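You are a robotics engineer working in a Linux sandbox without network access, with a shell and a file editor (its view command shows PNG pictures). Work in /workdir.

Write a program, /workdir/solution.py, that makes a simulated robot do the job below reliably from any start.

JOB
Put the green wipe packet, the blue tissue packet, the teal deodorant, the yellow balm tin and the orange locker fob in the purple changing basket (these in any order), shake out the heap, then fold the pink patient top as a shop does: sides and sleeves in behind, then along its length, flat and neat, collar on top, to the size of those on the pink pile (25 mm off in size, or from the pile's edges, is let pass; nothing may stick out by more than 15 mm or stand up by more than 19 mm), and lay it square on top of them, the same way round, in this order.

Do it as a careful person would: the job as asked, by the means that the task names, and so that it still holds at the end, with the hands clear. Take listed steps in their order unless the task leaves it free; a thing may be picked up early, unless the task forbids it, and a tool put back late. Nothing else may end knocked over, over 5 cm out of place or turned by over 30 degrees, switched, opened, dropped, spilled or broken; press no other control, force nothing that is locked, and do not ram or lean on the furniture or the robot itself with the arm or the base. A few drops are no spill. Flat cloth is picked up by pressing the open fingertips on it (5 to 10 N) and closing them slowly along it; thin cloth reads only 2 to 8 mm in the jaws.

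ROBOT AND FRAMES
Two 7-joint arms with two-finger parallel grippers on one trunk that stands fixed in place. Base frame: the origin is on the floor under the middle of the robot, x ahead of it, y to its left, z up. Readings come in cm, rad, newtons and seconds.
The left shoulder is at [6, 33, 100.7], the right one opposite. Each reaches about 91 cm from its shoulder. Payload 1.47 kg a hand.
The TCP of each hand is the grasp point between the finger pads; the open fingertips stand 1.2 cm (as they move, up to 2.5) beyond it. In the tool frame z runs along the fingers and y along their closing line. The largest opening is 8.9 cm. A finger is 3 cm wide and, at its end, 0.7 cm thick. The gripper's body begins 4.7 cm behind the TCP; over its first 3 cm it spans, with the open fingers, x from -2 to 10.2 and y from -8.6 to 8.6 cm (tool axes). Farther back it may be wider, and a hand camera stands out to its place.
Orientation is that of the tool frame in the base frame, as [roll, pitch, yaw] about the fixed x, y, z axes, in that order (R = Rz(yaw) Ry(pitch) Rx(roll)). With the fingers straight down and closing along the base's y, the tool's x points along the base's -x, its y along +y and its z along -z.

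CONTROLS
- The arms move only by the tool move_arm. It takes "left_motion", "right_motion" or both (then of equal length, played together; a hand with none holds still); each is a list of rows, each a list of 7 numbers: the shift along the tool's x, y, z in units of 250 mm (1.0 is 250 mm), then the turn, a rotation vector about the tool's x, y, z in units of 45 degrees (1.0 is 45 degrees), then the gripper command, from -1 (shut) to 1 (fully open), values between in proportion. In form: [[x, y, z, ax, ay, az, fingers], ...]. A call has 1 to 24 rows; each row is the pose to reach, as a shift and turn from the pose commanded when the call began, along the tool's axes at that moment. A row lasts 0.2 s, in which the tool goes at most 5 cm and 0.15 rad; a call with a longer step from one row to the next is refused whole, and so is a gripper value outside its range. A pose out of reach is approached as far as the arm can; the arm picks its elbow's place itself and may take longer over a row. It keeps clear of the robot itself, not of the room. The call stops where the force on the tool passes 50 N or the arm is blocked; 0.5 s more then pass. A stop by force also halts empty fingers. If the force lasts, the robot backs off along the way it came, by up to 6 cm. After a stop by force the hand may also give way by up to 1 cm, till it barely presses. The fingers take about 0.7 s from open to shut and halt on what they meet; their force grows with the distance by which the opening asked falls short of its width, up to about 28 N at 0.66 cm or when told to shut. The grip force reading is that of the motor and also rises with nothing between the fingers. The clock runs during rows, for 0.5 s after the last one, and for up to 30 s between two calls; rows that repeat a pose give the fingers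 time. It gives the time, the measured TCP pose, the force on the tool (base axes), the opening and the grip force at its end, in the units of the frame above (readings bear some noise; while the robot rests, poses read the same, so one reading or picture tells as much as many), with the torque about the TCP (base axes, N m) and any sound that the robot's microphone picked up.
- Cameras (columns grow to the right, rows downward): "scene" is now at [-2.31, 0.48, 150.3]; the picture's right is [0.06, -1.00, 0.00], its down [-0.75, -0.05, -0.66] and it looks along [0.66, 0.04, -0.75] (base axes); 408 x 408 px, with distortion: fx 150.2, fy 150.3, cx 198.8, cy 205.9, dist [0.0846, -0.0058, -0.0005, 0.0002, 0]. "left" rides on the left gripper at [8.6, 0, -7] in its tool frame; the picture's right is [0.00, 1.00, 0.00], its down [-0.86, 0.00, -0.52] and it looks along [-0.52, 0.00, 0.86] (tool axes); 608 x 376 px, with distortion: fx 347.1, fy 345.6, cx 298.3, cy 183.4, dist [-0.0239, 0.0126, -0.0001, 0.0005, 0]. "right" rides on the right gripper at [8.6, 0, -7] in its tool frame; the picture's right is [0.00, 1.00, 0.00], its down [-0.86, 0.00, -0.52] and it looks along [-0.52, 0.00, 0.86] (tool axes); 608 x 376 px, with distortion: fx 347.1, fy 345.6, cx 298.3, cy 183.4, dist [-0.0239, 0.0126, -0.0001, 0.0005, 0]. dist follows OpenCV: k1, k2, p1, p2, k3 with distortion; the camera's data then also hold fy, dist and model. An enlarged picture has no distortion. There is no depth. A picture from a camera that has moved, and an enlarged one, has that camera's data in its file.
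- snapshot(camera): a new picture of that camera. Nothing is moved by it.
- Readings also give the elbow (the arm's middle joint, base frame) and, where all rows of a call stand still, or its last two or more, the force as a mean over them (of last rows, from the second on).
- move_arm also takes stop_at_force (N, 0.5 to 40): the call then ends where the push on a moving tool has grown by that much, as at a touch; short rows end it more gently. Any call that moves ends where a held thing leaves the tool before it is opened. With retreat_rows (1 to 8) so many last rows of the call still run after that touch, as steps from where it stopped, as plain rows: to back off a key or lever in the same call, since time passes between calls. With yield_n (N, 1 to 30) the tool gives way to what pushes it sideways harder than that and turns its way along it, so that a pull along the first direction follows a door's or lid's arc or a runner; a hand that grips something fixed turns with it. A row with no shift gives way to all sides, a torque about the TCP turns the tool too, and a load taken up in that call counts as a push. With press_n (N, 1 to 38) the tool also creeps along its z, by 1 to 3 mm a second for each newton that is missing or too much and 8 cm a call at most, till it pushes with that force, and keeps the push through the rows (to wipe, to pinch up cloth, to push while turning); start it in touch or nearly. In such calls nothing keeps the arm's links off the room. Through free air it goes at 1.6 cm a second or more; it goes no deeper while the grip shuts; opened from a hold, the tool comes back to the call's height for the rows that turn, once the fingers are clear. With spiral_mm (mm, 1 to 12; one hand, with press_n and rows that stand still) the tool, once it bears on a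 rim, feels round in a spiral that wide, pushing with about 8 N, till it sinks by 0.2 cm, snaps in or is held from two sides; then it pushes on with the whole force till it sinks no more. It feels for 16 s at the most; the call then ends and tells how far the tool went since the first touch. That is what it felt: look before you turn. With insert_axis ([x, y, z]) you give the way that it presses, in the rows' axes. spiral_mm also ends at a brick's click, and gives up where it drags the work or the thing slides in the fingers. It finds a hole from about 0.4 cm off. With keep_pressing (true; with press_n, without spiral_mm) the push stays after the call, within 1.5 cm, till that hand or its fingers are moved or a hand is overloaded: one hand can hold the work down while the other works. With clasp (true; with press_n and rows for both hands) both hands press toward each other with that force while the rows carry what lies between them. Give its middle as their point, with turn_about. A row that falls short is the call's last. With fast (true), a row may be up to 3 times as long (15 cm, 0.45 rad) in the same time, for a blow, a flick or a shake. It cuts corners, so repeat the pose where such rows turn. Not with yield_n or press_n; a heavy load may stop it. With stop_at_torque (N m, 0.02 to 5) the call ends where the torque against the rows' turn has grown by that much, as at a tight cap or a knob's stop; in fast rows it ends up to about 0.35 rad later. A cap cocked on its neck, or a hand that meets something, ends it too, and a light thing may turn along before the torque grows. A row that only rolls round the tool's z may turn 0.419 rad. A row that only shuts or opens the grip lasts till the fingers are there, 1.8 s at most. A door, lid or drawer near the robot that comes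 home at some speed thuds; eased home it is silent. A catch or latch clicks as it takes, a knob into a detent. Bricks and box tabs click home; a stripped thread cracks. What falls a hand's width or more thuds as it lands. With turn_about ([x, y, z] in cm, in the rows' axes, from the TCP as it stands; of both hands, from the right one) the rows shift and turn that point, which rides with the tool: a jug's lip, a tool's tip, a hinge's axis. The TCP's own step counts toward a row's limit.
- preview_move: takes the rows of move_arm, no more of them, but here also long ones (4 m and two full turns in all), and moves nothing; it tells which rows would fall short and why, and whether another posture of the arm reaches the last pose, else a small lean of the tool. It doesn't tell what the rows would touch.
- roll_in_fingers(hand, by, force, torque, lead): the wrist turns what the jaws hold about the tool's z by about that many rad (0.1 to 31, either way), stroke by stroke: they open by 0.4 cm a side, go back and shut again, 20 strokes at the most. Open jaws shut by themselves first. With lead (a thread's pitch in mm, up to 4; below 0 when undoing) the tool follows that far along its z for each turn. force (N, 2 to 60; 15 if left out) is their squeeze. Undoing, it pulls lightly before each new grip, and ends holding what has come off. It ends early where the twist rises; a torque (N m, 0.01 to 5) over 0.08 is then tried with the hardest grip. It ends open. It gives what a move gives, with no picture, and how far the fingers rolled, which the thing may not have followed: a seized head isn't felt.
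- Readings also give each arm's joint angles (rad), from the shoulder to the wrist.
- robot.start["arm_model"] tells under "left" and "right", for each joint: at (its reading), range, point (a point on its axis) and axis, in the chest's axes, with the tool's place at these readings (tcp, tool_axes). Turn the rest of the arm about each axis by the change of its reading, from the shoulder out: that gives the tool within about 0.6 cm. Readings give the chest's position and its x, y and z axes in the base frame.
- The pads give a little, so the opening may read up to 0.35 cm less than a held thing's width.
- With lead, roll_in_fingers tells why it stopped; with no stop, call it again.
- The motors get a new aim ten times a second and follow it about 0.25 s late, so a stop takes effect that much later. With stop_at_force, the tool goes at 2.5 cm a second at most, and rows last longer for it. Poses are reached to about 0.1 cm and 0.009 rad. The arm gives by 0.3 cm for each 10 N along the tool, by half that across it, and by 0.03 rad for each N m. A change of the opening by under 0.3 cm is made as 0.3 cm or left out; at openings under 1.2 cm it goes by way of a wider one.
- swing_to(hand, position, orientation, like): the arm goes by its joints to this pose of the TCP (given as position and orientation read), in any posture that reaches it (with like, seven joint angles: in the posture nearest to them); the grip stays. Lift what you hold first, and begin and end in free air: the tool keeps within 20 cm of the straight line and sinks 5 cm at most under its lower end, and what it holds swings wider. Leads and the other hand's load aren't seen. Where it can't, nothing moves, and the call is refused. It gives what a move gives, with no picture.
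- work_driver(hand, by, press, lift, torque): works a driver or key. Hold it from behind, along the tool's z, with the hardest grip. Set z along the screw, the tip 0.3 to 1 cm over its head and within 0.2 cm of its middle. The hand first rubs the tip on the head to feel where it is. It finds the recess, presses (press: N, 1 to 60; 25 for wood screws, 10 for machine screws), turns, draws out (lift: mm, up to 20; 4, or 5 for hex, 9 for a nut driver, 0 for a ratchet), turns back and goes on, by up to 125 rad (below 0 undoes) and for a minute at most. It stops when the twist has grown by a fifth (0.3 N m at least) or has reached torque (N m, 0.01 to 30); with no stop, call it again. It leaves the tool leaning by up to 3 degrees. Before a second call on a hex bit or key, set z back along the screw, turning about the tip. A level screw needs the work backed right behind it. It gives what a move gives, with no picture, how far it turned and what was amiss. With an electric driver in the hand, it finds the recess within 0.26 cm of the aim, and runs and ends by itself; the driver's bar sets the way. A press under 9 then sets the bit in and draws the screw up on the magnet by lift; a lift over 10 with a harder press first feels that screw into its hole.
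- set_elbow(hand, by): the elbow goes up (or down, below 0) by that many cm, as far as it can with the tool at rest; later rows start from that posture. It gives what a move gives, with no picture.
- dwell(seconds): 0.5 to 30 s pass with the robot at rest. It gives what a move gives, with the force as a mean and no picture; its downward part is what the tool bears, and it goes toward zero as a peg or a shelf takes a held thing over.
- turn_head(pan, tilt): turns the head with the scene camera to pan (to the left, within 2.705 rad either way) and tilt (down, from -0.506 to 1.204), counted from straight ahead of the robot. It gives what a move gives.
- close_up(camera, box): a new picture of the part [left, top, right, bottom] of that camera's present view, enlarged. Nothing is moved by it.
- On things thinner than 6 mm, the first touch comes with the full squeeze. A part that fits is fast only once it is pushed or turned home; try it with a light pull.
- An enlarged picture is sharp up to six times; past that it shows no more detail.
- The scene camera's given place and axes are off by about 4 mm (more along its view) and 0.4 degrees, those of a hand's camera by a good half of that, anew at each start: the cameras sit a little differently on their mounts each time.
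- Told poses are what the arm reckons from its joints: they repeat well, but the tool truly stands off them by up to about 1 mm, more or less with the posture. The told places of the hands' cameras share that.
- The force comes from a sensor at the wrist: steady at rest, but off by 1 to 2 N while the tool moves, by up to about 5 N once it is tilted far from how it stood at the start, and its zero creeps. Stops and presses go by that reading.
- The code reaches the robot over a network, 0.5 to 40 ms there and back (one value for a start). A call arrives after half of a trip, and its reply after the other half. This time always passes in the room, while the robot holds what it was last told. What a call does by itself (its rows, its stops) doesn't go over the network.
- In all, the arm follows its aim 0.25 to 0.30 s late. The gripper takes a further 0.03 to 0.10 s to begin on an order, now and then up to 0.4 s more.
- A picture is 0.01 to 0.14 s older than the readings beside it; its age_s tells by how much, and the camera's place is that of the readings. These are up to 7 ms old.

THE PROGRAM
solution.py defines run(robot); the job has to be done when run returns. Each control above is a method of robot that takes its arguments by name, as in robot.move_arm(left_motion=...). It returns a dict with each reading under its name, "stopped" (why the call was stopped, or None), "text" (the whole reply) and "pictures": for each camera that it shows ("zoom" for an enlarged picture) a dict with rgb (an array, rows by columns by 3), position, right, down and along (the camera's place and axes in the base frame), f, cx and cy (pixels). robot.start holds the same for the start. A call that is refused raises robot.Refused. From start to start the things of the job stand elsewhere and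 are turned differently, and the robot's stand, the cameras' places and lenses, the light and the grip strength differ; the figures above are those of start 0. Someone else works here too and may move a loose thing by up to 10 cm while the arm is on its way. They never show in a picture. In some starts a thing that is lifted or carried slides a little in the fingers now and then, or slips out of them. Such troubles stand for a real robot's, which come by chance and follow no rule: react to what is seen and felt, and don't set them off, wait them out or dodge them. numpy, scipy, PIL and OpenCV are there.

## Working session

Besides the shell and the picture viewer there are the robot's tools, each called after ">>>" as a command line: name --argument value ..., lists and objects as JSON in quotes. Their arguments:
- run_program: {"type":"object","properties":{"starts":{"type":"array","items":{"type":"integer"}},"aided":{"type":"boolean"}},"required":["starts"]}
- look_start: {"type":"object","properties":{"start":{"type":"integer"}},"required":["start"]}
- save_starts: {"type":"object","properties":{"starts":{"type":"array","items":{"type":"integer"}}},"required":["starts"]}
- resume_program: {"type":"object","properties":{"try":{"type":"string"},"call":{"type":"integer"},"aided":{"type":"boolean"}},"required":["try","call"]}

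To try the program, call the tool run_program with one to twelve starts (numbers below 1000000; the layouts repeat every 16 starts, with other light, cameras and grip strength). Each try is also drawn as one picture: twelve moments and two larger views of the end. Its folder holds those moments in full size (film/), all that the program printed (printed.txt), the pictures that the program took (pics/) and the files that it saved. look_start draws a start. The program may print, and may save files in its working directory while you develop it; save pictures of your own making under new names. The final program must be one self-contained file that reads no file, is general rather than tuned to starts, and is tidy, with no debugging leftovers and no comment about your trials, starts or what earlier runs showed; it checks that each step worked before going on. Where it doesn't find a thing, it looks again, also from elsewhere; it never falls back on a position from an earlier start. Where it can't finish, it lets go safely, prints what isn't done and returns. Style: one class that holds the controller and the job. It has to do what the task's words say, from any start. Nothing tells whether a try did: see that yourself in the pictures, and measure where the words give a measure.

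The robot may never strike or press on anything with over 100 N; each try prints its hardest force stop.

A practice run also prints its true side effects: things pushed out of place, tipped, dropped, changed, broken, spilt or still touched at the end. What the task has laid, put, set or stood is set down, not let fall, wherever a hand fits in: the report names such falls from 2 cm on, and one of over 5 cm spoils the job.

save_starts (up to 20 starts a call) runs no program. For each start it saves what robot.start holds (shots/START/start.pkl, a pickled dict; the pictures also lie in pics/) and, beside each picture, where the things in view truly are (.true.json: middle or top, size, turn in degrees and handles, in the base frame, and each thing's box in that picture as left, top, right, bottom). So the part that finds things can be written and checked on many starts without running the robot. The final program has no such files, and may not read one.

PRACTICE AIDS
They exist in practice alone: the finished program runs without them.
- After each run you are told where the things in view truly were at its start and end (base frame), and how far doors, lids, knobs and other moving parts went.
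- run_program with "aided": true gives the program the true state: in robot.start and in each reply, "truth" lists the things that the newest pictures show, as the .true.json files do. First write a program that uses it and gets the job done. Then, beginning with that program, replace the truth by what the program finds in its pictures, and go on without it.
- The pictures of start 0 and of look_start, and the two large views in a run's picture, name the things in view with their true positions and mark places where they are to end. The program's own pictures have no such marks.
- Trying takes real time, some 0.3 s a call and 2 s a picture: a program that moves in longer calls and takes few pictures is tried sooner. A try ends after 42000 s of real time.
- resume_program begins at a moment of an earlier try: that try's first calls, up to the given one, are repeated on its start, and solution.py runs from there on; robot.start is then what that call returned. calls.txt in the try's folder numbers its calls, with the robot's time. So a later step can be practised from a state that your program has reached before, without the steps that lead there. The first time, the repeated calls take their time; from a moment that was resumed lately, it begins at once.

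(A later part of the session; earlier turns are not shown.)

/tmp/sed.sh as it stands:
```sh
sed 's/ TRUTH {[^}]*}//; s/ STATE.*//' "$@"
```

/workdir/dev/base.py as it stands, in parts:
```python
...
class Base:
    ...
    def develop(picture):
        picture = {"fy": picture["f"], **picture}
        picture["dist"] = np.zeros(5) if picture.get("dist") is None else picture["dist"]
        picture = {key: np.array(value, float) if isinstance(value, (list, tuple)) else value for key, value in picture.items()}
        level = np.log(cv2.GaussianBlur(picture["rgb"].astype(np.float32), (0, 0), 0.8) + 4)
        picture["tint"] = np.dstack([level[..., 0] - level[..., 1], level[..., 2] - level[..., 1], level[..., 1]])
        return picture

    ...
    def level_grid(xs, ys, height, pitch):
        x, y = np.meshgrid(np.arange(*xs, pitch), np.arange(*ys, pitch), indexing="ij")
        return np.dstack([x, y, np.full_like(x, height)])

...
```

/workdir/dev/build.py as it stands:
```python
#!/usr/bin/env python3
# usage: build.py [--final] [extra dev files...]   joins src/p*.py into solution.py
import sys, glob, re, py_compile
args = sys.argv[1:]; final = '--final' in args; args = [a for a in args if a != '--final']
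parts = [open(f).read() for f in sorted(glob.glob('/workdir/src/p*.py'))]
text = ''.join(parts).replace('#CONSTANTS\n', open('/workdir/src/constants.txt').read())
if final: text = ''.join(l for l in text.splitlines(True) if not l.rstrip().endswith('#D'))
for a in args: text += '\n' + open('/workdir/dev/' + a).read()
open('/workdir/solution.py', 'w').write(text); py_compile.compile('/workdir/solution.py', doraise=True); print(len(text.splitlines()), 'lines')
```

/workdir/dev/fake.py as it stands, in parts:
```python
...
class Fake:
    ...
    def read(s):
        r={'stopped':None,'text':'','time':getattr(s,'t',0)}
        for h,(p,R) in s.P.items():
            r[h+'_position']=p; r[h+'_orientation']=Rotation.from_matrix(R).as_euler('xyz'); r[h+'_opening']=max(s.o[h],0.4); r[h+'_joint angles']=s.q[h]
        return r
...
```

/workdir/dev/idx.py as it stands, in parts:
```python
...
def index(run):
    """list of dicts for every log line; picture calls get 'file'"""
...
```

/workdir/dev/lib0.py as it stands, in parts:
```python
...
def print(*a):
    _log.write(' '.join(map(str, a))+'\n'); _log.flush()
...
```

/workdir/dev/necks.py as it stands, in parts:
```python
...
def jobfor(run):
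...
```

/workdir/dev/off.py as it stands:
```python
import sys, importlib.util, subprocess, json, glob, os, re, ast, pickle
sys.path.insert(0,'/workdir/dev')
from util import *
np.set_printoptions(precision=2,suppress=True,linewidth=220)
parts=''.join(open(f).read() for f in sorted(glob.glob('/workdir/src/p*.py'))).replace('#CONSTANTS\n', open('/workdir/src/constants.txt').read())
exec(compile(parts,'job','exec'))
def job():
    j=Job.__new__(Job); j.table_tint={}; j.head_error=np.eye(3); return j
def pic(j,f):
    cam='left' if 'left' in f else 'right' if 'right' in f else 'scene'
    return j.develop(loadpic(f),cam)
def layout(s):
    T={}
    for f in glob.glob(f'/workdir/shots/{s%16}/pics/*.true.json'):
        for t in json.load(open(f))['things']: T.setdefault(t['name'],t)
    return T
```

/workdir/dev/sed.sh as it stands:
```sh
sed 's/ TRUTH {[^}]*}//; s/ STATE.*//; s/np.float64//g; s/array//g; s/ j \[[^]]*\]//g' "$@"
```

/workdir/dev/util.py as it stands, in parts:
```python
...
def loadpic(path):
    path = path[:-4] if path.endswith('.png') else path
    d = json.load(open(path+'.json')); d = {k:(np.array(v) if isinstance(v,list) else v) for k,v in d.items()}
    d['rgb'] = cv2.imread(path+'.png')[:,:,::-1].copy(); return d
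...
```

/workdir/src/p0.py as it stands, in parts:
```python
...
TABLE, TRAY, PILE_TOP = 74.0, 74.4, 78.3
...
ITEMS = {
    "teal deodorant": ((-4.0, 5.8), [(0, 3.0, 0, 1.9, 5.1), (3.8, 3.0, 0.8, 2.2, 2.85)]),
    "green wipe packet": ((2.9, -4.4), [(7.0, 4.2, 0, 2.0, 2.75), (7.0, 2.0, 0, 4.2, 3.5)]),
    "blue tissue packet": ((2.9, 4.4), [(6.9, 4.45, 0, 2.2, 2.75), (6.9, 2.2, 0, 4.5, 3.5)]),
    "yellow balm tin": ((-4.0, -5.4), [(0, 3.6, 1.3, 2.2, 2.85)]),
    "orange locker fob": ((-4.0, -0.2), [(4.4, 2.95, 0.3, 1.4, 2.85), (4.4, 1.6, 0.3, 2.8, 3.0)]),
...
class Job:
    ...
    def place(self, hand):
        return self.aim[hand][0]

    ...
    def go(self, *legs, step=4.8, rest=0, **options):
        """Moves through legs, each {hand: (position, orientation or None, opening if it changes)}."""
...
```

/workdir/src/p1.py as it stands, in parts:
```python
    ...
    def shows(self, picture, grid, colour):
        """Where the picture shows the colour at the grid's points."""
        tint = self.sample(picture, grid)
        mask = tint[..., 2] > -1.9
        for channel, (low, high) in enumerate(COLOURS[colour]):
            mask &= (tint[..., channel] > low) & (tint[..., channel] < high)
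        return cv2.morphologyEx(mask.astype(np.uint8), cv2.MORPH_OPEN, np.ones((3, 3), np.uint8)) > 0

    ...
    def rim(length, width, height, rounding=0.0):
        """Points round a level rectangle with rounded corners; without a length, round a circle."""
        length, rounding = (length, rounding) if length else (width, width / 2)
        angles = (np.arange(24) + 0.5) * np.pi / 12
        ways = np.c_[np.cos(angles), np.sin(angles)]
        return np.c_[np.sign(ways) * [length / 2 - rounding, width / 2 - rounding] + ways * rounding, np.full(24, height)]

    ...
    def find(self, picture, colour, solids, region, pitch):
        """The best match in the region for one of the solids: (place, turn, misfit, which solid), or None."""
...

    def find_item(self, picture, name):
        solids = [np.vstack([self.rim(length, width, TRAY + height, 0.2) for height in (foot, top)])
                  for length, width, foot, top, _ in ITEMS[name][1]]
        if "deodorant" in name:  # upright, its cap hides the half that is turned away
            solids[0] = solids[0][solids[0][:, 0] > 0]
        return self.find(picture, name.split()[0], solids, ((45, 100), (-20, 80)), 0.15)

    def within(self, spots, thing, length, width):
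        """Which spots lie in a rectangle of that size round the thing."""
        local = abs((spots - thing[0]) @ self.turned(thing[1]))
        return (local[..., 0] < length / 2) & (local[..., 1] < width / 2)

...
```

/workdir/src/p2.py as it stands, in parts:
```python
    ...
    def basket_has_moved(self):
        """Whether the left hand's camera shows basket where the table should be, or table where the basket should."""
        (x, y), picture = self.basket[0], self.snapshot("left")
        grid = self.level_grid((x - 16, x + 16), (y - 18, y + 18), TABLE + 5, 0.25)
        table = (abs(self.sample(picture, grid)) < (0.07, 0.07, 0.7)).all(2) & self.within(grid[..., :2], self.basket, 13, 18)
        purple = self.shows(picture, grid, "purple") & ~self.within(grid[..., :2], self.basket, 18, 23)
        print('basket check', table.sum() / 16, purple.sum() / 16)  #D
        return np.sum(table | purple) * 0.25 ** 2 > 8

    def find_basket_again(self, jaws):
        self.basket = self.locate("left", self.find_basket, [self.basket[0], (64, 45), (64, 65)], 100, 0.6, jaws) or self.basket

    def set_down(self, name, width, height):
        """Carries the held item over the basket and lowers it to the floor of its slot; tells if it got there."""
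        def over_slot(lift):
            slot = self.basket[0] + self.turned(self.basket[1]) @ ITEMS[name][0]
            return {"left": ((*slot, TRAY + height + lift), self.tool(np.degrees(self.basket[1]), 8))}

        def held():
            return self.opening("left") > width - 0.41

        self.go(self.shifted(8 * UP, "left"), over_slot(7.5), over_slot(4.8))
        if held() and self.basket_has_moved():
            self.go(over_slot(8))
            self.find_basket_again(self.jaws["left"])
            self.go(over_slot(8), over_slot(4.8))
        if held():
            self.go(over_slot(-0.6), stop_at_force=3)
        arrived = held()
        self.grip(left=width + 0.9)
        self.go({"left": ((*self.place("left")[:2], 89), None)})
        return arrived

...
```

```bash
cd /workdir; sh dev/sed.sh runs/031_start614/log.txt | cut -c1-200 | sed -n 90,260p | grep -v snapshot; cat runs/031_start614/printed.txt | tail -20 | cut -c1-300
```

```text
#68 72s move_arm t 84.9 late 0.1 | l [56.6 12.7 88.9] F [-0.1  0.1  0.1] o 8.87 
pick yellow balm tin (([56.5, 12.5]), (1.0471975087373133), (0.09497377635355268), 0) (([56.4, 12.3]), (-1.0471960354429743), (0.09635081743545165), 0)
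#70 73s move_arm t 86.1 late 0.3 | l [56.2 12.5 82.3] F [ 0.1 -0.2  0.2] o 5.27 
pick yellow balm tin (([56.4, 12.3]), (-1.0471960354429743), (0.09635081743545165), 0) (([56.4, 12.3]), (1.0471968558601534), (0.14132679876182971), 0)
#72 75s move_arm t 88.7 late 1.7 | l [56.3 12.5 77.4] F [ 0.1 -0.1  0.1] o 5.27 
#73 76s move_arm t 89.8 late 0.4 | l [56.3 12.5 77.4] F [ 0.1 -0.1  0.3] o 3.53 
#74 78s move_arm t 91.2 late 0.1 | l [56.2 20.9 85.4] F [-0.3 -0.1  0.1] o 3.53 
== TEST RELEASE yellow balm tin [56.3 20.8]
#75 79s move_arm t 92.3 late 0.4 | l [56.3 20.9 85.4] F [0.  0.1 0. ] o 4.53 
#76 79s move_arm t 93.1 late 0.1 | l [56.3 21.  89.1] F [-0.2  0.1  0.3] o 4.53 
#77 80s move_arm t 94.2 late 0.0 | l [ 60.   25.  101.1] F [0.1 0.1 0. ] o 8.87 
locate (65, 24) None
#79 81s move_arm t 95.6 late 0.1 | l [ 53.   41.4 101.1] F [ 0.4 -0.3  0.1] o 8.87 
locate (58, 42) None
#81 83s move_arm t 97.8 late 0.1 | l [ 53.7   4.8 101.2] F [0.2 0.2 0.5] o 8.87 
locate (58, 2) None
#83 84s move_arm t 99.4 late 0.1 | l [ 69.   23.  101.1] F [-0.1 -0.7 -0.1] o 8.87 
locate (74, 22) None
#85 86s move_arm t 101.2 late 0.1 | l [ 65.1  48.9 101.1] F [ 0.  -0.6  0.3] o 8.87 
locate (70, 50) None
#87 88s move_arm t 103.4 late 0.9 | l [ 61.6  63.8 101. ] F [ 0.   0.1 -0.2] o 8.87 
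locate (66, 66) None
#89 90s move_arm t 106.5 late 0.8 | l [ 60.1  25.  101.2] F [0.  0.1 0. ] o 8.87 
locate (65, 24) (([55.5,  6.2]), (-0.15029650963068786), (0.18503250195598364), 0)
#91 92s move_arm t 108.3 late 0.3 | l [55.5  6.5 88.9] F [ 0.  -0.1  0.2] o 8.87 
pick orange locker fob (([55.5,  6.2]), (-0.15029650963068786), (0.18503250195598364), 0) (([55.4,  6. ]), (-0.14854431990307093), (0.16950608240767162), 0)
#93 93s move_arm t 110.7 late 1.5 | l [55.3  6.2 82.5] F [ 0.2  0.  -0.1] o 4.65 
pick orange locker fob (([55.4,  6. ]), (-0.14854431990307093), (0.16950608240767162), 0) (([55.4,  5.9]), (-0.14646913110929294), (0.22457229781520496), 0)
#95 95s move_arm t 113.3 late 1.7 | l [55.3  6.1 77.4] F [0.1 0.1 0.1] o 4.65 
#96 97s move_arm t 114.8 late 0.8 | l [55.4  6.1 77.4] F [0.  0.2 0.1] o 3.01 
== TEST SHIFT orange locker fob [ 1.8 -1.9]
#97 100s move_arm t 118.1 late 0.2 | l [58.  51.5 82.1] F [ 0.  -0.1 -0.1] o 3.01 
basket check 13.4375 0.0
#99 101s move_arm t 118.9 late 0.1 | l [58.  51.4 85.4] F [ 0.1  0.3 -0.1] o 3.01 
#100 103s move_arm t 120.4 late 0.2 | l [ 57.3  50.1 100.1] F [ 0.5  0.  -0.1] o 3.01 
locate [62.1 51.4] (([60.4, 53.3]), (3.3584374903306013e-07), (0.897804484006307), 0)
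#102 104s move_arm t 121.3 late 0.2 | l [ 55.7  51.7 100.1] F [ 0.1  0.  -0.2] o 3.01 
locate [60.4 53.3] (([60.3, 53.4]), (1.393545920880257e-07), (0.4253034094067963), 0)
#104 106s move_arm t 122.9 late 0.1 | l [56.4 53.4 82.1] F [ 0.5 -0.1  0.3] o 3.01 
#105 109s move_arm t 125.7 late 1.9 | l [56.3 53.4 77.4] F [ 0.1 -0.2  0.3] o 3.01 stopped in row 2 (left hand): the force on the tool changed by as much as was asked; the commanded pose now lies on t
#106 110s move_arm t 126.6 late 0.2 | l [56.3 53.4 77.4] F [ 0.1 -0.2  0.6] o 3.81 
#107 111s move_arm t 127.8 late 0.1 | l [56.3 53.4 88.9] F [-0.1  0.3 -0.4] o 3.81 
#108 112s move_arm t 129.9 late 0.8 | l [55.7 51.7 99.9] F [0.2 0.  0.1] o 8.87 
locate [60.3 53.4] (([60.3, 53.4]), (-2.250674491222071e-08), (0.2729249246997072), 0)
#110 113s move_arm t 131.1 late 0.3 | l [ 55.4  43.4 100. ] F [ 0.3 -0.3  0.1] o 8.87 
in basket [(1.6875), (13.725), (19.8675), (0.0), (9.135)]
#112 114s move_arm t 132.1 late 0.1 | l [ 55.7  51.7 100. ] F [ 0.5 -0.3  0.2] o 8.87 
in basket [(0.0), (13.9275), (17.189999999999998), (0.0), (9.2475)]
#114 116s move_arm t 134.0 late 0.8 | l [ 55.4  38.8 100.1] F [0.3 0.  0. ] o 8.87 
in basket [(2.5425), (13.9725), (18.54), (0.0), (9.629999999999999)]
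#116 117s move_arm t 135.6 late 0.3 | l [ 60.1  24.8 101. ] F [0.3 0.  0. ] o 8.87 
locate (65, 24) None
#118 119s move_arm t 137.1 late 0.2 | l [ 53.1  41.2 101. ] F [0.2 0.2 0.1] o 8.87 
locate (58, 42) None
#120 121s move_arm t 140.1 late 0.9 | l [ 53.8   4.7 100.9] F [0.1 0.  0.1] o 8.87 
locate (58, 2) None
#122 122s move_arm t 141.7 late 0.1 | l [ 69.1  22.9 100.8] F [-0.3  0.   0.1] o 8.87 
locate (74, 22) None
#124 124s move_arm t 144.3 late 0.9 | l [ 65.2  48.6 101. ] F [0.2 0.2 0.2] o 8.87 
locate (70, 50) None
#126 125s move_arm t 145.9 late 0.3 | l [ 61.6  63.6 101. ] F [0.1 0.4 0. ] o 8.87 
locate (66, 66) None
#128 127s move_arm t 147.9 late 0.9 | l [ 55.7  51.6 100. ] F [0.1 0.2 0.1] o 8.87 
locate [60.3 53.4] (([60.3, 53.4]), (-1.2256473835847714e-08), (0.2623876079682119), 0)
#130 128s move_arm t 149.0 late 0.2 | l [ 55.4  43.4 100. ] F [ 0.4 -0.1  0. ] o 8.87 
in basket [(1.3725), (13.8825), (19.0125), (0.0), (9.6975)]
#132 129s move_arm t 150.0 late 0.1 | l [ 55.7  51.6 100. ] F [ 0.9 -0.5 -0.1] o 8.87 
in basket [(0.0), (14.129999999999999), (18.09), (0.0), (9.315)]
#134 130s move_arm t 151.3 late 0.2 | l [ 55.4  38.8 100. ] F [ 0.4 -0.1  0.4] o 8.87 
in basket [(2.4074999999999998), (13.657499999999999), (19.89), (0.0), (9.6075)]
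#136 131s move_arm t 152.6 late -0.0 | l [ 60.1  24.8 101. ] F [0.1 0.3 0.1] o 8.87 
locate (65, 24) None
#138 133s move_arm t 154.8 late 0.9 | l [ 53.1  41.  101. ] F [0.3 0.1 0.1] o 8.87 
locate (58, 42) None
#140 134s move_arm t 157.0 late 0.1 | l [ 53.8   4.4 101. ] F [0.5 0.5 0.5] o 8.87 
locate (58, 2) None
#142 136s move_arm t 159.5 late 1.0 | l [ 69.1  22.7 100.9] F [0.1 0.  0.1] o 8.87 
locate (74, 22) None
#144 138s move_arm t 161.4 late 0.2 | l [ 65.2  48.7 101. ] F [0.3 0.2 0.2] o 8.87 
locate (70, 50) None
#146 139s move_arm t 162.8 late 0.1 | l [ 61.7  63.3 100.9] F [ 0.7 -0.3  0.1] o 8.87 
locate (66, 66) None
#148 141s move_arm t 164.8 late 0.9 | l [ 55.7  51.7 100. ] F [ 0.4 -0.1 -0.1] o 8.87 
locate [60.3 53.4] (([60.3, 53.4]), (5.985242437223093e-07), (0.2724561049087764), 0)
#150 142s move_arm t 166.0 late 0.3 | l [ 55.5  43.3 100. ] F [ 0.1 -0.3 -0.1] o 8.87 
in basket [(1.4849999999999999), (13.9275), (19.0125), (0.0), (9.719999999999999)]
#152 143s move_arm t 166.9 late 0.0 | l [ 55.7  51.7 100. ] F [ 0.1 -0.1  0.6] o 8.87 
in basket [(0.0), (13.8825), (17.505), (0.0), (9.225)]
#154 144s move_arm t 168.4 late 0.4 | l [ 55.4  38.8 100. ] F [0.2 0.2 0.2] o 8.87 
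in basket [(2.4074999999999998), (13.9275), (19.3725), (0.0), (9.6975)]
missing ['yellow balm tin']
#156 145s move_arm t 170.9 late 0.8 | l [ 42.1  58.  108. ] F [0.1 0.  0.3] o 8.87 
```

```bash
cd /workdir; sh dev/sed.sh runs/031_start616/log.txt | cut -c1-200 | sed -n 90,260p | grep -v snapshot | head -80
```

```text
#68 71s move_arm t 83.7 late 0.1 | l [56.8 11.2 88.7] F [-0.2  0.5 -0.2] o 8.84 
pick yellow balm tin (([56.8, 11.1]), (-0.26179930493063663), (0.09124445624574223), 0) (([56.8, 11. ]), (1.3962650978295166), (0.09175855921809518), 0)
#70 72s move_arm t 84.8 late 0.2 | l [56.7 11.  82.2] F [ 0.1  0.1 -0.2] o 5.36 
pick yellow balm tin (([56.8, 11. ]), (1.3962650978295166), (0.09175855921809518), 0) (([56.9, 11. ]), (-1.2217304140315979), (0.13382010239977948), 0)
#72 74s move_arm t 87.4 late 1.7 | l [56.8 11.1 77.2] F [ 0.   0.1 -0.3] o 5.36 
#73 75s move_arm t 88.3 late 0.2 | l [56.7 11.  77.2] F [ 0.   0.2 -0.1] o 3.56 
#74 77s move_arm t 89.8 late 0.0 | l [55.8 25.2 85.2] F [ 0.  -0.5 -0.1] o 3.56 
== TEST RELEASE yellow balm tin [55.9 25.4]
#75 77s move_arm t 90.8 late 0.3 | l [55.8 25.4 85.2] F [ 0.   0.  -0.4] o 4.52 
#76 78s move_arm t 91.5 late 0.0 | l [55.9 25.5 88.9] F [ 0.   0.2 -0.3] o 4.52 
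#77 79s move_arm t 92.6 late -0.0 | l [ 60.   24.9 101. ] F [-0.3  0.2 -0.7] o 8.84 
locate (65, 24) (([56.4, 22.6]), (-1.5707944912920784), (0.053390769262539176), 0)
#79 80s move_arm t 93.8 late 0.1 | l [56.4 22.6 89.1] F [-0.2 -0.3  0.1] o 8.84 
pick yellow balm tin (([56.4, 22.6]), (-1.5707944912920784), (0.053390769262539176), 0) (([56.3, 22.6]), (-1.3089874522429796), (0.10009507618973232), 0)
#81 81s move_arm t 94.9 late 0.2 | l [56.3 22.7 82.6] F [ 0.2  0.  -0.1] o 5.36 
pick yellow balm tin (([56.3, 22.6]), (-1.3089874522429796), (0.10009507618973232), 0) (([56.4, 22.6]), (0.2617973819226107), (0.13056940939824319), 0)
#83 83s move_arm t 97.5 late 1.7 | l [56.3 22.7 77.5] F [-0.1  0.2 -0.3] o 5.36 
#84 84s move_arm t 98.7 late 0.5 | l [56.3 22.7 77.6] F [ 0.   0.3 -0.4] o 3.56 
#85 86s move_arm t 100.8 late -0.0 | l [55.4 43.2 82.4] F [-0.1  0.1 -0.6] o 3.56 
basket check 0.0 0.0
#87 89s move_arm t 103.7 late 2.0 | l [55.4 43.1 77.5] F [-0.6 -0.4  1.2] o 3.56 stopped in row 2 (left hand): the force on the tool changed by as much as was asked; the commanded pose now lies on the
#88 90s move_arm t 104.6 late 0.2 | l [55.4 43.1 77.5] F [ 0.3  0.1 -0.5] o 4.56 
#89 91s move_arm t 105.7 late 0.0 | l [55.4 43.2 89. ] F [ 0.1  0.1 -0.5] o 4.56 
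#90 92s move_arm t 107.3 late 0.1 | l [ 60.   24.9 101. ] F [ 0.2  0.8 -0.4] o 8.88 
locate (65, 24) (([56.6,  4.8]), (-0.0018721032696356055), (0.1836064913423512), 0)
#92 94s move_arm t 109.6 late 0.8 | l [56.5  4.9 89. ] F [-0.2  0.2 -0.2] o 8.88 
pick orange locker fob (([56.6,  4.8]), (-0.0018721032696356055), (0.1836064913423512), 0) (([56.6,  4.6]), (-0.027726336044248123), (0.173419994811422), 0)
#94 95s move_arm t 110.8 late 0.3 | l [56.5  4.7 82.4] F [ 0.2  0.  -0.3] o 4.64 
pick orange locker fob (([56.6,  4.6]), (-0.027726336044248123), (0.173419994811422), 0) (([56.7,  4.6]), (-0.005344264211071703), (0.21336561706999424), 0)
#96 97s move_arm t 114.2 late 2.5 | l [56.5  4.6 77.4] F [ 0.1  0.4 -0.1] o 4.64 
#97 99s move_arm t 115.6 late 0.7 | l [56.5  4.6 77.4] F [ 0.1  0.3 -0.3] o 3.0 
== TEST SHIFT orange locker fob [-4.7 -0.9]
#98 102s move_arm t 118.8 late 0.1 | l [50.8 47.5 82.1] F [ 0.3 -0.4 -0.8] o 3.0 
basket check 5.3125 0.0
#100 103s move_arm t 119.7 late 0.0 | l [50.9 47.5 81.9] F [-0.1 -0.1  0.3] o 3.0 stopped in row 1 (left hand): the force on the tool changed by as much as was asked; the commanded pose now lies on th
#101 104s move_arm t 120.7 late 0.3 | l [50.9 47.5 81.9] F [ 0.2  0.1 -0.4] o 3.92 heard: thud
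#102 105s move_arm t 121.8 late 0.2 | l [50.8 47.5 89. ] F [ 0.1  0.1 -0.4] o 3.92 heard: thud
#103 106s move_arm t 123.3 late 0.2 | l [ 49.9  46.1 100. ] F [-0.1  0.2 -0.5] o 8.88 
locate [54.8 47.6] (([59.3, 48.4]), (-0.007460056391347392), (0.35359868290848934), 0)
#105 107s move_arm t 125.0 late 0.8 | l [ 54.2  38.9 100. ] F [ 0.1  0.3 -0.4] o 8.88 
in basket [(1.305), (13.905), (19.8), (8.775), (0.0)]
#107 109s move_arm t 126.8 late 0.9 | l [ 54.4  46.9 100. ] F [-0.1  0.3 -0.3] o 8.88 
in basket [(0.0), (13.59), (18.2925), (8.685), (0.0)]
#109 110s move_arm t 128.7 late 0.8 | l [ 54.3  34.3 100. ] F [ 0.   0.1 -0.1] o 8.88 
in basket [(2.3175), (13.86), (20.115), (8.7525), (0.0)]
#111 111s move_arm t 129.9 late 0.1 | l [ 60.   24.8 101. ] F [ 0.3  0.6 -0.1] o 8.88 
locate (65, 24) None
#113 113s move_arm t 132.1 late 0.9 | l [ 53.   41.1 101. ] F [-0.1  0.5 -0.4] o 8.88 
locate (58, 42) None
#115 114s move_arm t 134.3 late 0.1 | l [ 53.8   4.5 101. ] F [0.1 0.5 0.1] o 8.88 
locate (58, 2) None
#117 116s move_arm t 136.8 late 1.0 | l [ 69.   22.8 101.1] F [ 0.   0.2 -0.3] o 8.88 
locate (74, 22) None
#119 118s move_arm t 139.3 late 0.8 | l [ 65.1  48.6 101. ] F [-0.1 -0.1 -0.2] o 8.88 
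locate (70, 50) None
#121 119s move_arm t 140.8 late 0.2 | l [ 61.5  63.5 101. ] F [-0.2  0.1 -0.3] o 8.88 
locate (66, 66) None
#123 121s move_arm t 143.0 late 0.9 | l [ 54.5  47.  100. ] F [ 0.1  0.1 -0.4] o 8.88 
locate [59.3 48.4] (([59.4, 48.5]), (-0.012818588806434494), (0.263027998328027), 0)
#125 122s move_arm t 144.1 late 0.2 | l [ 54.4  38.9 100. ] F [-0.2  0.1 -0.3] o 8.88 
in basket [(1.26), (12.9375), (19.665), (8.7075), (0.0)]
#127 123s move_arm t 145.1 late 0.1 | l [ 54.6  47.1 100. ] F [ 0.2 -0.1 -0.4] o 8.88 
in basket [(0.0), (14.1525), (18.36), (8.7075), (0.0)]
#129 124s move_arm t 146.2 late -0.0 | l [ 54.3  34.3 100. ] F [-0.6  0.2 -0.3] o 8.88 
in basket [(2.205), (13.4325), (19.035), (8.7975), (0.0)]
#131 125s move_arm t 148.2 late 0.9 | l [ 60.   24.9 101. ] F [-0.2  0.  -0.3] o 8.88 
locate (65, 24) None
#133 127s move_arm t 150.4 late 0.9 | l [ 53.   41.2 100.9] F [ 0.   0.1 -0.2] o 8.88 
locate (58, 42) None
#135 129s move_arm t 153.4 late 0.9 | l [ 53.6   4.6 101. ] F [-0.1  0.1 -0.2] o 8.88 
locate (58, 2) None
#137 131s move_arm t 155.8 late 0.9 | l [ 68.9  22.7 101. ] F [-0.2  0.3 -0.2] o 8.88 
locate (74, 22) None
#139 133s move_arm t 158.3 late 0.8 | l [ 65.1  48.6 101. ] F [-0.2  0.3 -0.2] o 8.88 
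locate (70, 50) None
#141 134s move_arm t 159.8 late 0.2 | l [ 61.5  63.6 101. ] F [-0.1  0.3 -0.2] o 8.88 
locate (66, 66) None
#143 135s move_arm t 162.1 late 1.0 | l [ 54.5  47.1 100. ] F [ 0.   0.4 -0.2] o 8.88 
locate [59.4 48.5] (([59.4, 48.5]), (-0.008182550109138376), (0.2653235998654179), 0)
#145 136s move_arm t 163.1 late 0.1 | l [ 54.4  38.9 100. ] F [ 0.   0.5 -0.2] o 8.88 
```

```bash
cd /workdir; ls runs/031_start614/pics | sed -n 1,400p | tr '\n' ' ' | cut -c1-3000; echo; grep -h "^basket check" runs/03[01]_*/log.txt | awk '{print $3+$4}' | sort -n | tr '\n' ' '
```

```text
000_left.json 000_left.png 000_right.json 000_right.png 000_scene.json 000_scene.png 005_scene.json 005_scene.png 006_zoom.json 006_zoom.png 007_zoom.json 007_zoom.png 009_right.json 009_right.png 013_left.json 013_left.png 015_left.json 015_left.png 017_left.json 017_left.png 020_left.json 020_left.png 022_left.json 022_left.png 024_left.json 024_left.png 029_left.json 029_left.png 035_left.json 035_left.png 038_left.json 038_left.png 040_left.json 040_left.png 045_left.json 045_left.png 051_left.json 051_left.png 053_left.json 053_left.png 055_left.json 055_left.png 064_left.json 064_left.png 066_left.json 066_left.png 068_left.json 068_left.png 073_left.json 073_left.png 080_left.json 080_left.png 082_left.json 082_left.png 084_left.json 084_left.png 093_left.json 093_left.png 095_left.json 095_left.png 097_left.json 097_left.png 100_left.json 100_left.png 102_left.json 102_left.png 104_left.json 104_left.png 107_left.json 107_left.png 109_left.json 109_left.png 111_left.json 111_left.png 116_left.json 116_left.png 120_left.json 120_left.png 122_left.json 122_left.png 129_left.json 129_left.png 131_left.json 131_left.png 133_left.json 133_left.png 135_left.json 135_left.png 138_left.json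 138_left.png 140_left.json 140_left.png 142_left.json 142_left.png 144_left.json 144_left.png 147_left.json 147_left.png 149_left.json 149_left.png 151_left.json 151_left.png 153_left.json 153_left.png 155_left.json 155_left.png 157_left.json 157_left.png 160_left.json 160_left.png 162_left.json 162_left.png 164_left.json 164_left.png 166_left.json 166_left.png 169_left.json 169_left.png 171_left.json 171_left.png 173_left.json 173_left.png 175_left.json 175_left.png 177_left.json 177_left.png 179_left.json 179_left.png 

0 0 0 0 0 0 0 0 0 0 0 0 0 0 0 0 0 0 0 0 0.0625 0.0625 0.125 0.125 0.125 0.125 0.125 0.125 0.1875 0.1875 0.1875 0.1875 0.1875 0.25 0.25 0.25 0.25 0.25 0.3125 0.3125 0.3125 0.375 0.375 0.375 0.4375 0.4375 0.4375 0.4375 0.5 0.5 0.5 0.5625 0.5625 0.5625 0.625 0.6875 0.6875 0.6875 0.75 0.75 0.8125 0.8125 0.8125 0.875 0.875 0.9375 0.9375 0.9375 0.9375 1 1 1 1.0625 1.125 1.1875 1.25 1.25 1.3125 1.625 1.6875 1.8125 2 2.0625 2.3125 2.5 2.6875 2.75 2.875 4 4.3125 5.3125 13.4375 20 29.5625 32.75 34.5 37 38.5625 46.0625 52.5625 
```

```bash
cd /workdir; python3 -c "
from PIL import Image
ims=[Image.open(f'runs/031_start614/pics/{n}_left.png') for n in ('093','095','017','020')]
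w,h=ims[0].size
m=Image.new('RGB',(2*w,2*h))
for i,im in enumerate(ims): m.paste(im,((i%2)*w,(i//2)*h))
m.save('/tmp/m.png')"
```

```text
(no output)
```

View /tmp/m.png

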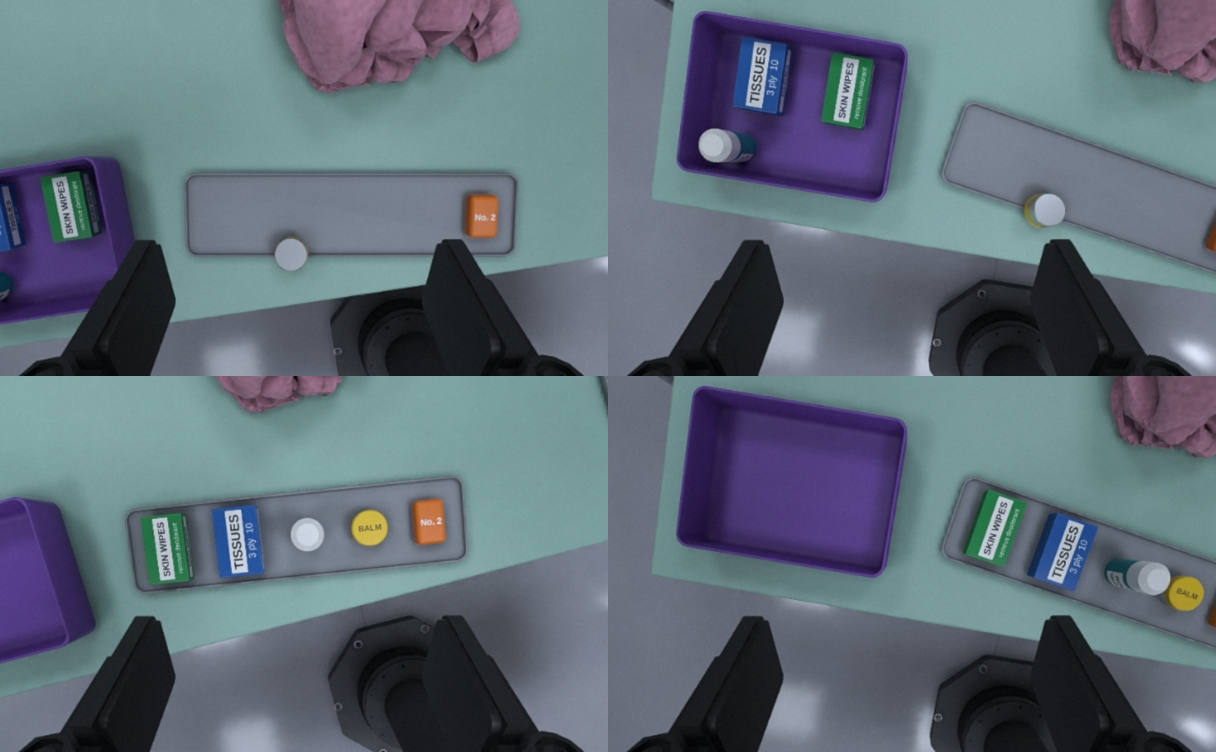

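```bash
cd /workdir; python3 - <<'E'
import re
p='src/p0.py'; s=open(p).read()
s=s.replace('[(0, 3.6, 1.3, 2.2, 2.85)]),','[(0, 3.6, 1.3, 2.2, 2.85), (0, 3.6, 0, 0.9, 2.85)]),')
open(p,'w').write(s)
p='src/p1.py'; s=open(p).read()
old=s[s.index('    def find_item'):s.index('    def within')]
new='''    def find_item(self, picture, name):
        solids = []
        for length, width, foot, top, _ in ITEMS[name][1]:
            solid = np.vstack([self.rim(length, width, TRAY + height, 0.2) for height in (foot, top)])
            solids.append(solid if length or foot else solid[solid[:, 0] > 0])  # a cylinder hides half of its foot
        return self.find(picture, name.split()[0], solids, ((45, 100), (-20, 80)), 0.15)

'''
s=s.replace(old,new); open(p,'w').write(s)
E
python3 dev/build.py; cat dev/util.py | head -60; head -30 dev/nv.py
```

```text
1077 lines
import numpy as np, cv2, json, pickle, glob, os
from scipy.spatial.transform import Rotation as Rot
def loadpic(path):
    path = path[:-4] if path.endswith('.png') else path
    d = json.load(open(path+'.json')); d = {k:(np.array(v) if isinstance(v,list) else v) for k,v in d.items()}
    d['rgb'] = cv2.imread(path+'.png')[:,:,::-1].copy(); return d
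def project(c, P):
    P = np.asarray(P,float); d = P-c['position']
    z = d@c['along']; x = d@c['right']/z; y = d@c['down']/z
    if c.get('dist') is not None:
        k1,k2,p1,p2,k3 = c['dist']; r2=x*x+y*y; s=1+k1*r2+k2*r2*r2+k3*r2**3
        x,y = x*s+2*p1*x*y+p2*(r2+2*x*x), y*s+p1*(r2+2*y*y)+2*p2*x*y
    return np.stack([c['f']*x+c['cx'], c.get('fy',c['f'])*y+c['cy']],-1)
def ray(c, uv):
    uv=np.asarray(uv,float); x=(uv[...,0]-c['cx'])/c['f']; y=(uv[...,1]-c['cy'])/c.get('fy',c['f'])
    if c.get('dist') is not None:
        k1,k2,p1,p2,k3 = c['dist']; x0,y0=x,y
        for _ in range(15):
            r2=x*x+y*y; s=1+k1*r2+k2*r2*r2+k3*r2**3
            x,y=(x0-2*p1*x*y-p2*(r2+2*x*x))/s,(y0-p1*(r2+2*y*y)-2*p2*x*y)/s
    return c['along']+x[...,None]*c['right']+y[...,None]*c['down']
def onplane(c, uv, z):
    d=ray(c,uv); return c['position']+d*((z-c['position'][2])/d[...,2])[...,None]
def ortho(c, z=74.0, x=(35,130), y=(-65,85), s=6, grid=True):
    xs=x[1]-np.arange(int((x[1]-x[0])*s))/s; ys=y[1]-np.arange(int((y[1]-y[0])*s))/s
    X,Y=np.meshgrid(xs,ys,indexing='ij'); uv=project(c,np.stack([X,Y,X*0+z],-1)).astype(np.float32)
    im=cv2.remap(np.ascontiguousarray(c['rgb'][:,:,::-1]),uv[...,0],uv[...,1],cv2.INTER_LINEAR)
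    if grid:
        for gx in range(int(np.ceil(x[0]/10))*10,int(x[1]),10):
            for gy in range(int(np.ceil(y[0]/10))*10,int(y[1]),10):
                cv2.drawMarker(im,(int((y[1]-gy)*s),int((x[1]-gx)*s)),(0,255,255),cv2.MARKER_CROSS,5)
            cv2.putText(im,str(gx),(0,int((x[1]-gx)*s)+4),0,0.4,(0,255,255))
        for gy in range(int(np.ceil(y[0]/10))*10,int(y[1]),10): cv2.putText(im,str(gy),(int((y[1]-gy)*s)-8,12),0,0.4,(0,255,255))
    return im
exec(open('/workdir/dev/necks.py').read().split("if __name__")[0])
ims=[]
for s in sys.argv[2:]:
    run='/workdir/runs/%s_start%s'%(sys.argv[1],s)
    j,idx=jobfor(run); last=None; truth=None
    for d in idx:
        if 'file' in d: last=d
        truth=d.get('truth',truth)
        if d['line'].startswith('neck'):
            m=re.match(r'neck \(array\(\[(.*?),(.*?)\]\), np.float64\((.*?)\), np.float64\((.*?)\)\) front (.*)',d['line']); n=[float(v) for v in m.groups()]
            im,px=rect(j,last['file'],(n[0]-27,n[0]+18),(n[1]-30,n[1]+22),pitch=0.11)
            cv2.circle(im,px(n),4,(0,255,0),1); cv2.circle(im,px(truth['neck']),3,(0,0,255),-1)
            for c in truth['own_corners']: cv2.circle(im,px(c),3,(255,0,0),-1)
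            h=np.array(truth['own_corners'])[:,:2]; dn=np.array(truth['neck'][:2])-h[:2].mean(0); v=h[0]-h[1]
            cv2.putText(im,f"{s} #{last['n']} {'front' if dn[0]*v[1]-dn[1]*v[0]>0 else 'back'} mis {n[3]:.2f} fr {n[4]:.2f}",(3,13),0,0.5,(0,255,255),1); ims.append(im[:405,:470])
while len(ims)%4: ims.append(ims[0]*0)
cv2.imwrite('/tmp/m.png',np.vstack([np.hstack(ims[i:i+4]) for i in range(0,len(ims),4)]))
```

```bash
cd /workdir/dev; head -30 necks.py; cat > /tmp/t1.py <<'E'
import sys; sys.path.insert(0,'/workdir/dev')
exec(open('/workdir/dev/necks.py').read().split("if __name__")[0])
j,idx=jobfor('/workdir/runs/031_start614')
for n in ('080','082','084','093','095','097','100','102','104'):
    pic=j.develop(loadpic(f'/workdir/runs/031_start614/pics/{n}_left.png'),'left')
    print(n, j.find_item(pic,'yellow balm tin'))
E
python3 /tmp/t1.py
```

```text
exec(open('/workdir/dev/off.py').read())
from idx import *
import builtins
def state(idx):
    for d in idx:
        if 'STATE' in d['line']: return ast.literal_eval(d['line'].split('STATE ')[1])
def jobfor(run):
    idx=index(run); j=job(); S=state(idx); j.pile=(np.array(S['pile'][0]),S['pile'][1]); j.basket=(np.array(S['basket'][0]),S['basket'][1])
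    j.head_error=Rotation.from_rotvec(S['head']).as_matrix(); seen=set()
    for d in idx:
        if 'file' in d:
            cam='left' if 'left' in d['file'] else 'right' if 'right' in d['file'] else 'scene'
            if cam not in seen: seen.add(cam); pic(j,d['file'])
            if len(seen)==3: break
    return j,idx
def rect(j,f,xs,ys,z=74.6,pitch=0.1):
    p=pic(j,f); g=j.level_grid(xs,ys,z,pitch); im=cv2.remap(cv2.imread(f),j.project(p,g).astype(np.float32),None,cv2.INTER_LINEAR)
    return np.ascontiguousarray(im[::-1,::-1]), lambda q:(int((ys[1]-q[1])/pitch),int((xs[1]-q[0])/pitch))
def cases(runs,stage,cam,nth=0):
    for run in runs:
        j,idx=jobfor(run)
        for i,d in enumerate(idx):
            if d['line'].startswith('== '+stage):
                got=[]; truth=None
                for e in idx[i+1:]:
                    if e['line'].startswith('=='): break
                    truth=e.get('truth',truth)
                    if 'file' in e and cam in os.path.basename(e['file']): got.append((e,truth))
                if len(got)>nth: yield run,j,got[nth][0],got[nth][1]
if __name__=='__main__':Traceback (most recent call last):
  File "/tmp/t1.py", line 3, in <module>
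    j,idx=jobfor('/workdir/runs/031_start614')
          ~~~~~~^^^^^^^^^^^^^^^^^^^^^^^^^^^^^^
  File "<string>", line 8, in jobfor
TypeError: 'NoneType' object is not subscriptable
```

```bash
cd /workdir/dev; cat off.py; cat > /tmp/t1.py <<'E'
import sys; sys.path.insert(0,'/workdir/dev')
exec(open('/workdir/dev/off.py').read())
j=job(); pic(j,'/workdir/runs/031_start614/pics/013_left.png')
for n in ('080','082','084','093','095','097','100','102','104'):
    p=pic(j,f'/workdir/runs/031_start614/pics/{n}_left.png')
    g=j.level_grid((45,100),(-20,80),74,0.15)
    print(n, j.find_item(p,'yellow balm tin'), j.shows(p,g,'yellow').sum()*0.0225)
E
python3 /tmp/t1.py
```

```text
import sys, importlib.util, subprocess, json, glob, os, re, ast, pickle
sys.path.insert(0,'/workdir/dev')
from util import *
np.set_printoptions(precision=2,suppress=True,linewidth=220)
parts=''.join(open(f).read() for f in sorted(glob.glob('/workdir/src/p*.py'))).replace('#CONSTANTS\n', open('/workdir/src/constants.txt').read())
exec(compile(parts,'job','exec'))
def job():
    j=Job.__new__(Job); j.table_tint={}; j.head_error=np.eye(3); return j
def pic(j,f):
    cam='left' if 'left' in f else 'right' if 'right' in f else 'scene'
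    return j.develop(loadpic(f),cam)
def layout(s):
    T={}
    for f in glob.glob(f'/workdir/shots/{s%16}/pics/*.true.json'):
        for t in json.load(open(f))['things']: T.setdefault(t['name'],t)
    return T
080 (array([56.54, 12.46]), np.float64(1.0471975087373133), np.float64(0.09497377635355268), 0) 12.15
082 (array([56.36, 12.28]), np.float64(-1.0471960354429743), np.float64(0.09635081743545165), 0) 13.0275
084 (array([56.4 , 12.29]), np.float64(1.0471968558601534), np.float64(0.14132679876182971), 0) 14.264999999999999
093 None 0.0
095 None 0.63
097 None 0.0
100 None 0.0
102 None 0.0
104 None 0.0
```

```bash
cd /workdir; python3 - <<'E'
p='src/p0.py'; s=open(p).read()
s=s.replace('[(0, 3.6, 1.3, 2.2, 2.85), (0, 3.6, 0, 0.9, 2.85)]),','[(0, 3.6, 1.3, 2.2, 2.85)]),')
open(p,'w').write(s)
p='src/p2.py'; s=open(p).read()
old=s[s.index('        if held() and self.basket_has_moved():'):s.index('        arrived = held()')]
new='''        for attempt in range(2):
            if held() and (attempt or self.basket_has_moved()):
                self.go(over_slot(8))
                self.find_basket_again(self.jaws["left"])
                self.go(over_slot(8), over_slot(4.8))
            if held():
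                self.go(over_slot(-0.6), stop_at_force=3)
            if self.place("left")[2] < TRAY + height + 3:  # a higher touch is one on the basket's rim
                break
'''
s=s.replace(old,new).replace('0.25 ** 2 > 8','0.25 ** 2 > 5'); open(p,'w').write(s)
E
cat dev/dry.py; cat dev/fake.py | head -80
```

```text
class Dry(Job):
    """perception faked"""
    face = True; taut = 60
    def zoom(s, p): np.reshape(p, (-1, 3)); return None
    def look_at_cloth(s, hand, spot, height=102):
        way = np.radians(s.bearing(hand, spot))
        s.go(s.at(hand, (spot[0] - 5 * np.cos(way), spot[1] - 5 * np.sin(way), height), WIDE, least=27))
        return None, s.spread((spot[0] - 22, spot[0] + 22), (spot[1] - 30, spot[1] + 30), None, 0.2)
    def cloth(s, picture, grid):
        x, y, z = np.moveaxis(grid, 2, 0)
        if np.ptp(z) > 1: return z > z.max() - np.interp(y - s.middle()[1], *s.profile, left=0, right=0) if s.both else z > z.max() - 66
        import inspect; who = [f.function for f in inspect.stack(0)[1:6]]; e = s.tray_edge(60); c = max(s.tray_edge(56), s.tray_edge(76)) + 7
        boxes = dict(flip=((68, 90), (s.tray_edge(70) + 4.5, s.tray_edge(70) + 49.5)), take_sleeve=((68, 90), (e + 10, e + 38)), hand_over=((68, 90), (e + 8, e + 25)), take_heap=((70, 90), (2, 22)),
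                     lay_out=((52, 110), (e - 4, e + 44)), take_side=((50.5, 110), (e - 4, e + 44)), turn_over=((50, 90), (e - 10, e + 50)),
                     fold_sides=((51.5, 81), (e, c + 36.3)), find_crease=((s.strip, s.strip + 25.8), (e, c + 36.3)))
        (a, b), (c, d) = boxes[[w for w in who if w in boxes][0]]
        return (x > a) & (x < b) & (y > c) & (y < d)
    def shows(s, picture, grid, colour): return np.arange(grid[..., 0].size).reshape(grid.shape[:2]) % 9 > 0
    def hanging(s, *hands):
        s.both = len(hands) == 2; return Job.hanging(s, *hands)
    def find_neck(s, spots, guess, heading): return np.array(guess, float) + (1, 0), np.radians(heading), 0.1
    def neckline(s, *a): 
        f = s.face; s.face = True; return 0.9 if f else 0.2
    hang_l = 62; homes = 0
    def collar_is_home(s): s.homes += 1; return s.homes > 2
    def lies_square(s): s.look_down('right', s.pile[0], 120); s.go(s.shifted((0, -12, 0), 'right')); return True
    def force(s, hand): return np.array([0, -SIDE[hand] * max(s.span() - s.taut, 0) * 1.2, 0])
    def opening(s, hand): return 0.4
    def holds(s, hand): return s.jaws[hand] == 0
    def script(s, mirror, strip=55.5):
        s.strip = strip; m = lambda y, d: (np.array(y)[::mirror] * mirror, np.array(d)[::mirror])
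        N = m([-34, -5, 15, 17, 19, 34], [0, 38, 39, 36, 16, 0]); C = m([-31, -7, 31], [0, 30, 0]); D = m([-24, -8, 4, 10, 22], [25, 50, 62, 50, 40])
        S = m([-32, -23, -22, 22, 23, 32], [0, 10, 45, 45, 10, 0]); H = m([-22, 22], [58, 58])
        Y = m([-34, -8, 3, 10, 32, 33], [0, 33, 26, 33, 22, 0])
        holds = iter([(N, 69), (S, 62), (H, 39)] if s.face and mirror > 0 else [(C, 62), (Y, 66), (N, 69), (S, 62), (H, 39)])
        base = s.hold_up
        def hold_up(span):
            s.profile, s.taut = next(holds); return base(span)
        s.hold_up = hold_up
        lay = s.lay_out
        def lay_out(l): lay(s.hang_l); s.taut = 58
        s.lay_out = lay_out; s.fold_top(); s.take_from_pile(); s.hang('right'); s.clear_hands()
# dry run of the cloth stages against a robot that only keeps poses; checks row limits and reach
exec(open('/workdir/dev/off.py').read()); exec(open('/workdir/dev/dry.py').read())
from kin import Arm
class Fake:
    class Refused(Exception): pass
    def __init__(s):
        s.P={'left':(np.array([42,58,108.]),Job.tool(35,20)),'right':(np.array([42,-52,108.]),Job.tool(-28,20))}; s.o={'left':8.9,'right':8.9}; s.t=0; s.by={}
        s.arm={h:Arm(h) for h in s.P}; s.q={h:s.arm[h].ik(*s.P[h],[0,-.3,0,2.2,0,.8,0],500)[0] for h in s.P}; s.start=s.read()
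    def read(s):
        r={'stopped':None,'text':'','time':getattr(s,'t',0)}
        for h,(p,R) in s.P.items():
            r[h+'_position']=p; r[h+'_orientation']=Rotation.from_matrix(R).as_euler('xyz'); r[h+'_opening']=max(s.o[h],0.4); r[h+'_joint angles']=s.q[h]
        return r
    def swing_to(s,hand,position,orientation,like):
        s.P[hand]=np.array(position),Rotation.from_euler('xyz',orientation).as_matrix(); s.q[hand]=s.arm[hand].ik(*s.P[hand],like,500)[0]; return s.read()
    def set_elbow(s,hand,by): return s.read()
    def snapshot(s,camera): return None
    def move_arm(s,fast=False,**kw):
        import inspect; who=[f.function for f in inspect.stack(0)[1:7] if f.function not in('play','go')][:2]
        for h in s.P:
            rows=kw.get(h+'_motion')
            if rows is None: continue
            assert len(rows)<=24; p0,R0=s.P[h]; worst=0
            for row in rows:
                p=p0+R0@np.array(row[:3])*25; R=R0@Rotation.from_rotvec(np.array(row[3:6])*np.pi/4).as_matrix(); k=3 if fast else 1
                a,b=np.linalg.norm(p-s.P[h][0]),Rotation.from_matrix(s.P[h][1].T@R).magnitude()
                if a>5*k or b>0.15*k: print('REFUSED',who,h,a,b)
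                s.P[h]=(p,R); s.o[h]=(row[6]+1)/2*8.9
                s.q[h],e=s.arm[h].ik(p,R,s.q[h],60)
                if e>worst: worst,wp,wq=e,p,s.q[h]
            if worst>0.3: print('  short',who,h,round(worst,1),wp,wq)
            n=len(rows)
        if fast and who[0]!='shake': print('fast',who,n)
        s.t+=n*0.2+0.5; s.by[who[0]]=round(s.by.get(who[0],0)+n*0.2+0.5,1); return s.read()
if __name__=='__main__':
    import builtins; P=builtins.print
    def print(*a):
        if a[0] in('REFUSED','  short','time','fast'): P(*a)
    PILES=[(74.3,-31.5,-2),(72.3,-19,9),(70,-24.8,2),(71.3,-23.3,-3),(72.2,-25.5,6),(75.2,-28.5,-4),(71.8,-30,6),(74.5,-29.6,-3),(72.1,-31,0),(72,-30.5,-3),(74.2,-21.6,1),(75.1,-23.7,11),(73.8,-28.8,-10),(74.4,-29.4,6),(74.6,-18.5,9),(73,-23.7,4)]
    for n,pile in enumerate(PILES):
        if len(sys.argv)>1 and str(n) not in sys.argv[1:]: continue
        face=n%2==0; mirror=1 if n%4<2 else -1
        P(n,pile,face); r=Fake(); j=Dry(r); j.snapshot=lambda c:None; j.pile=(np.array(pile[:2]),np.radians(pile[2])); j.basket=(np.array([65,j.tray_edge(65)+66]),0); j.face=face; j.script(mirror); P('time',round(r.t))
```

```bash
cd /workdir; for d in runs/029_*; do echo -n "$d: "; grep -E "^== (take_heap|lay_out|lies_square)" $d/log.txt | awk '{printf "%s %s; ", $2, $7}'; echo; done
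```

```text
runs/029_start512: take_heap 126.1; lay_out 267.6; lies_square 394.7; 
runs/029_start513: take_heap 130.4; lay_out 501.1; lies_square 627.2; 
runs/029_start515: take_heap 127.6; lay_out 300.9; lies_square 437.9; 
runs/029_start516: take_heap 172.9; lay_out 559.6; lies_square 696.2; 
runs/029_start517: take_heap 120.3; take_heap 452.1; lay_out 613.2; take_heap 731.0; 
runs/029_start519: take_heap 133.7; lay_out 642.5; lies_square 801.1; 
runs/029_start520: take_heap 110.8; take_heap 257.2; lay_out 388.8; lies_square 513.2; 
runs/029_start522: take_heap 135.3; lay_out 277.7; lies_square 409.4; 
runs/029_start523: take_heap 116.7; lay_out 258.9; lies_square 387.1; 
runs/029_start524: take_heap 117.7; lay_out 261.3; lies_square 395.6; 
runs/029_start525: take_heap 136.9; lay_out 282.7; lies_square 406.6; take_heap 413.6; take_heap 449.1; take_heap 488.3; take_heap 522.8; take_heap 558.8; take_heap 594.9; take_heap 630.5; take_heap 666.5; take_heap 703.3; 
runs/029_start526: take_heap 131.8; lay_out 330.9; lies_square 497.7; 
```

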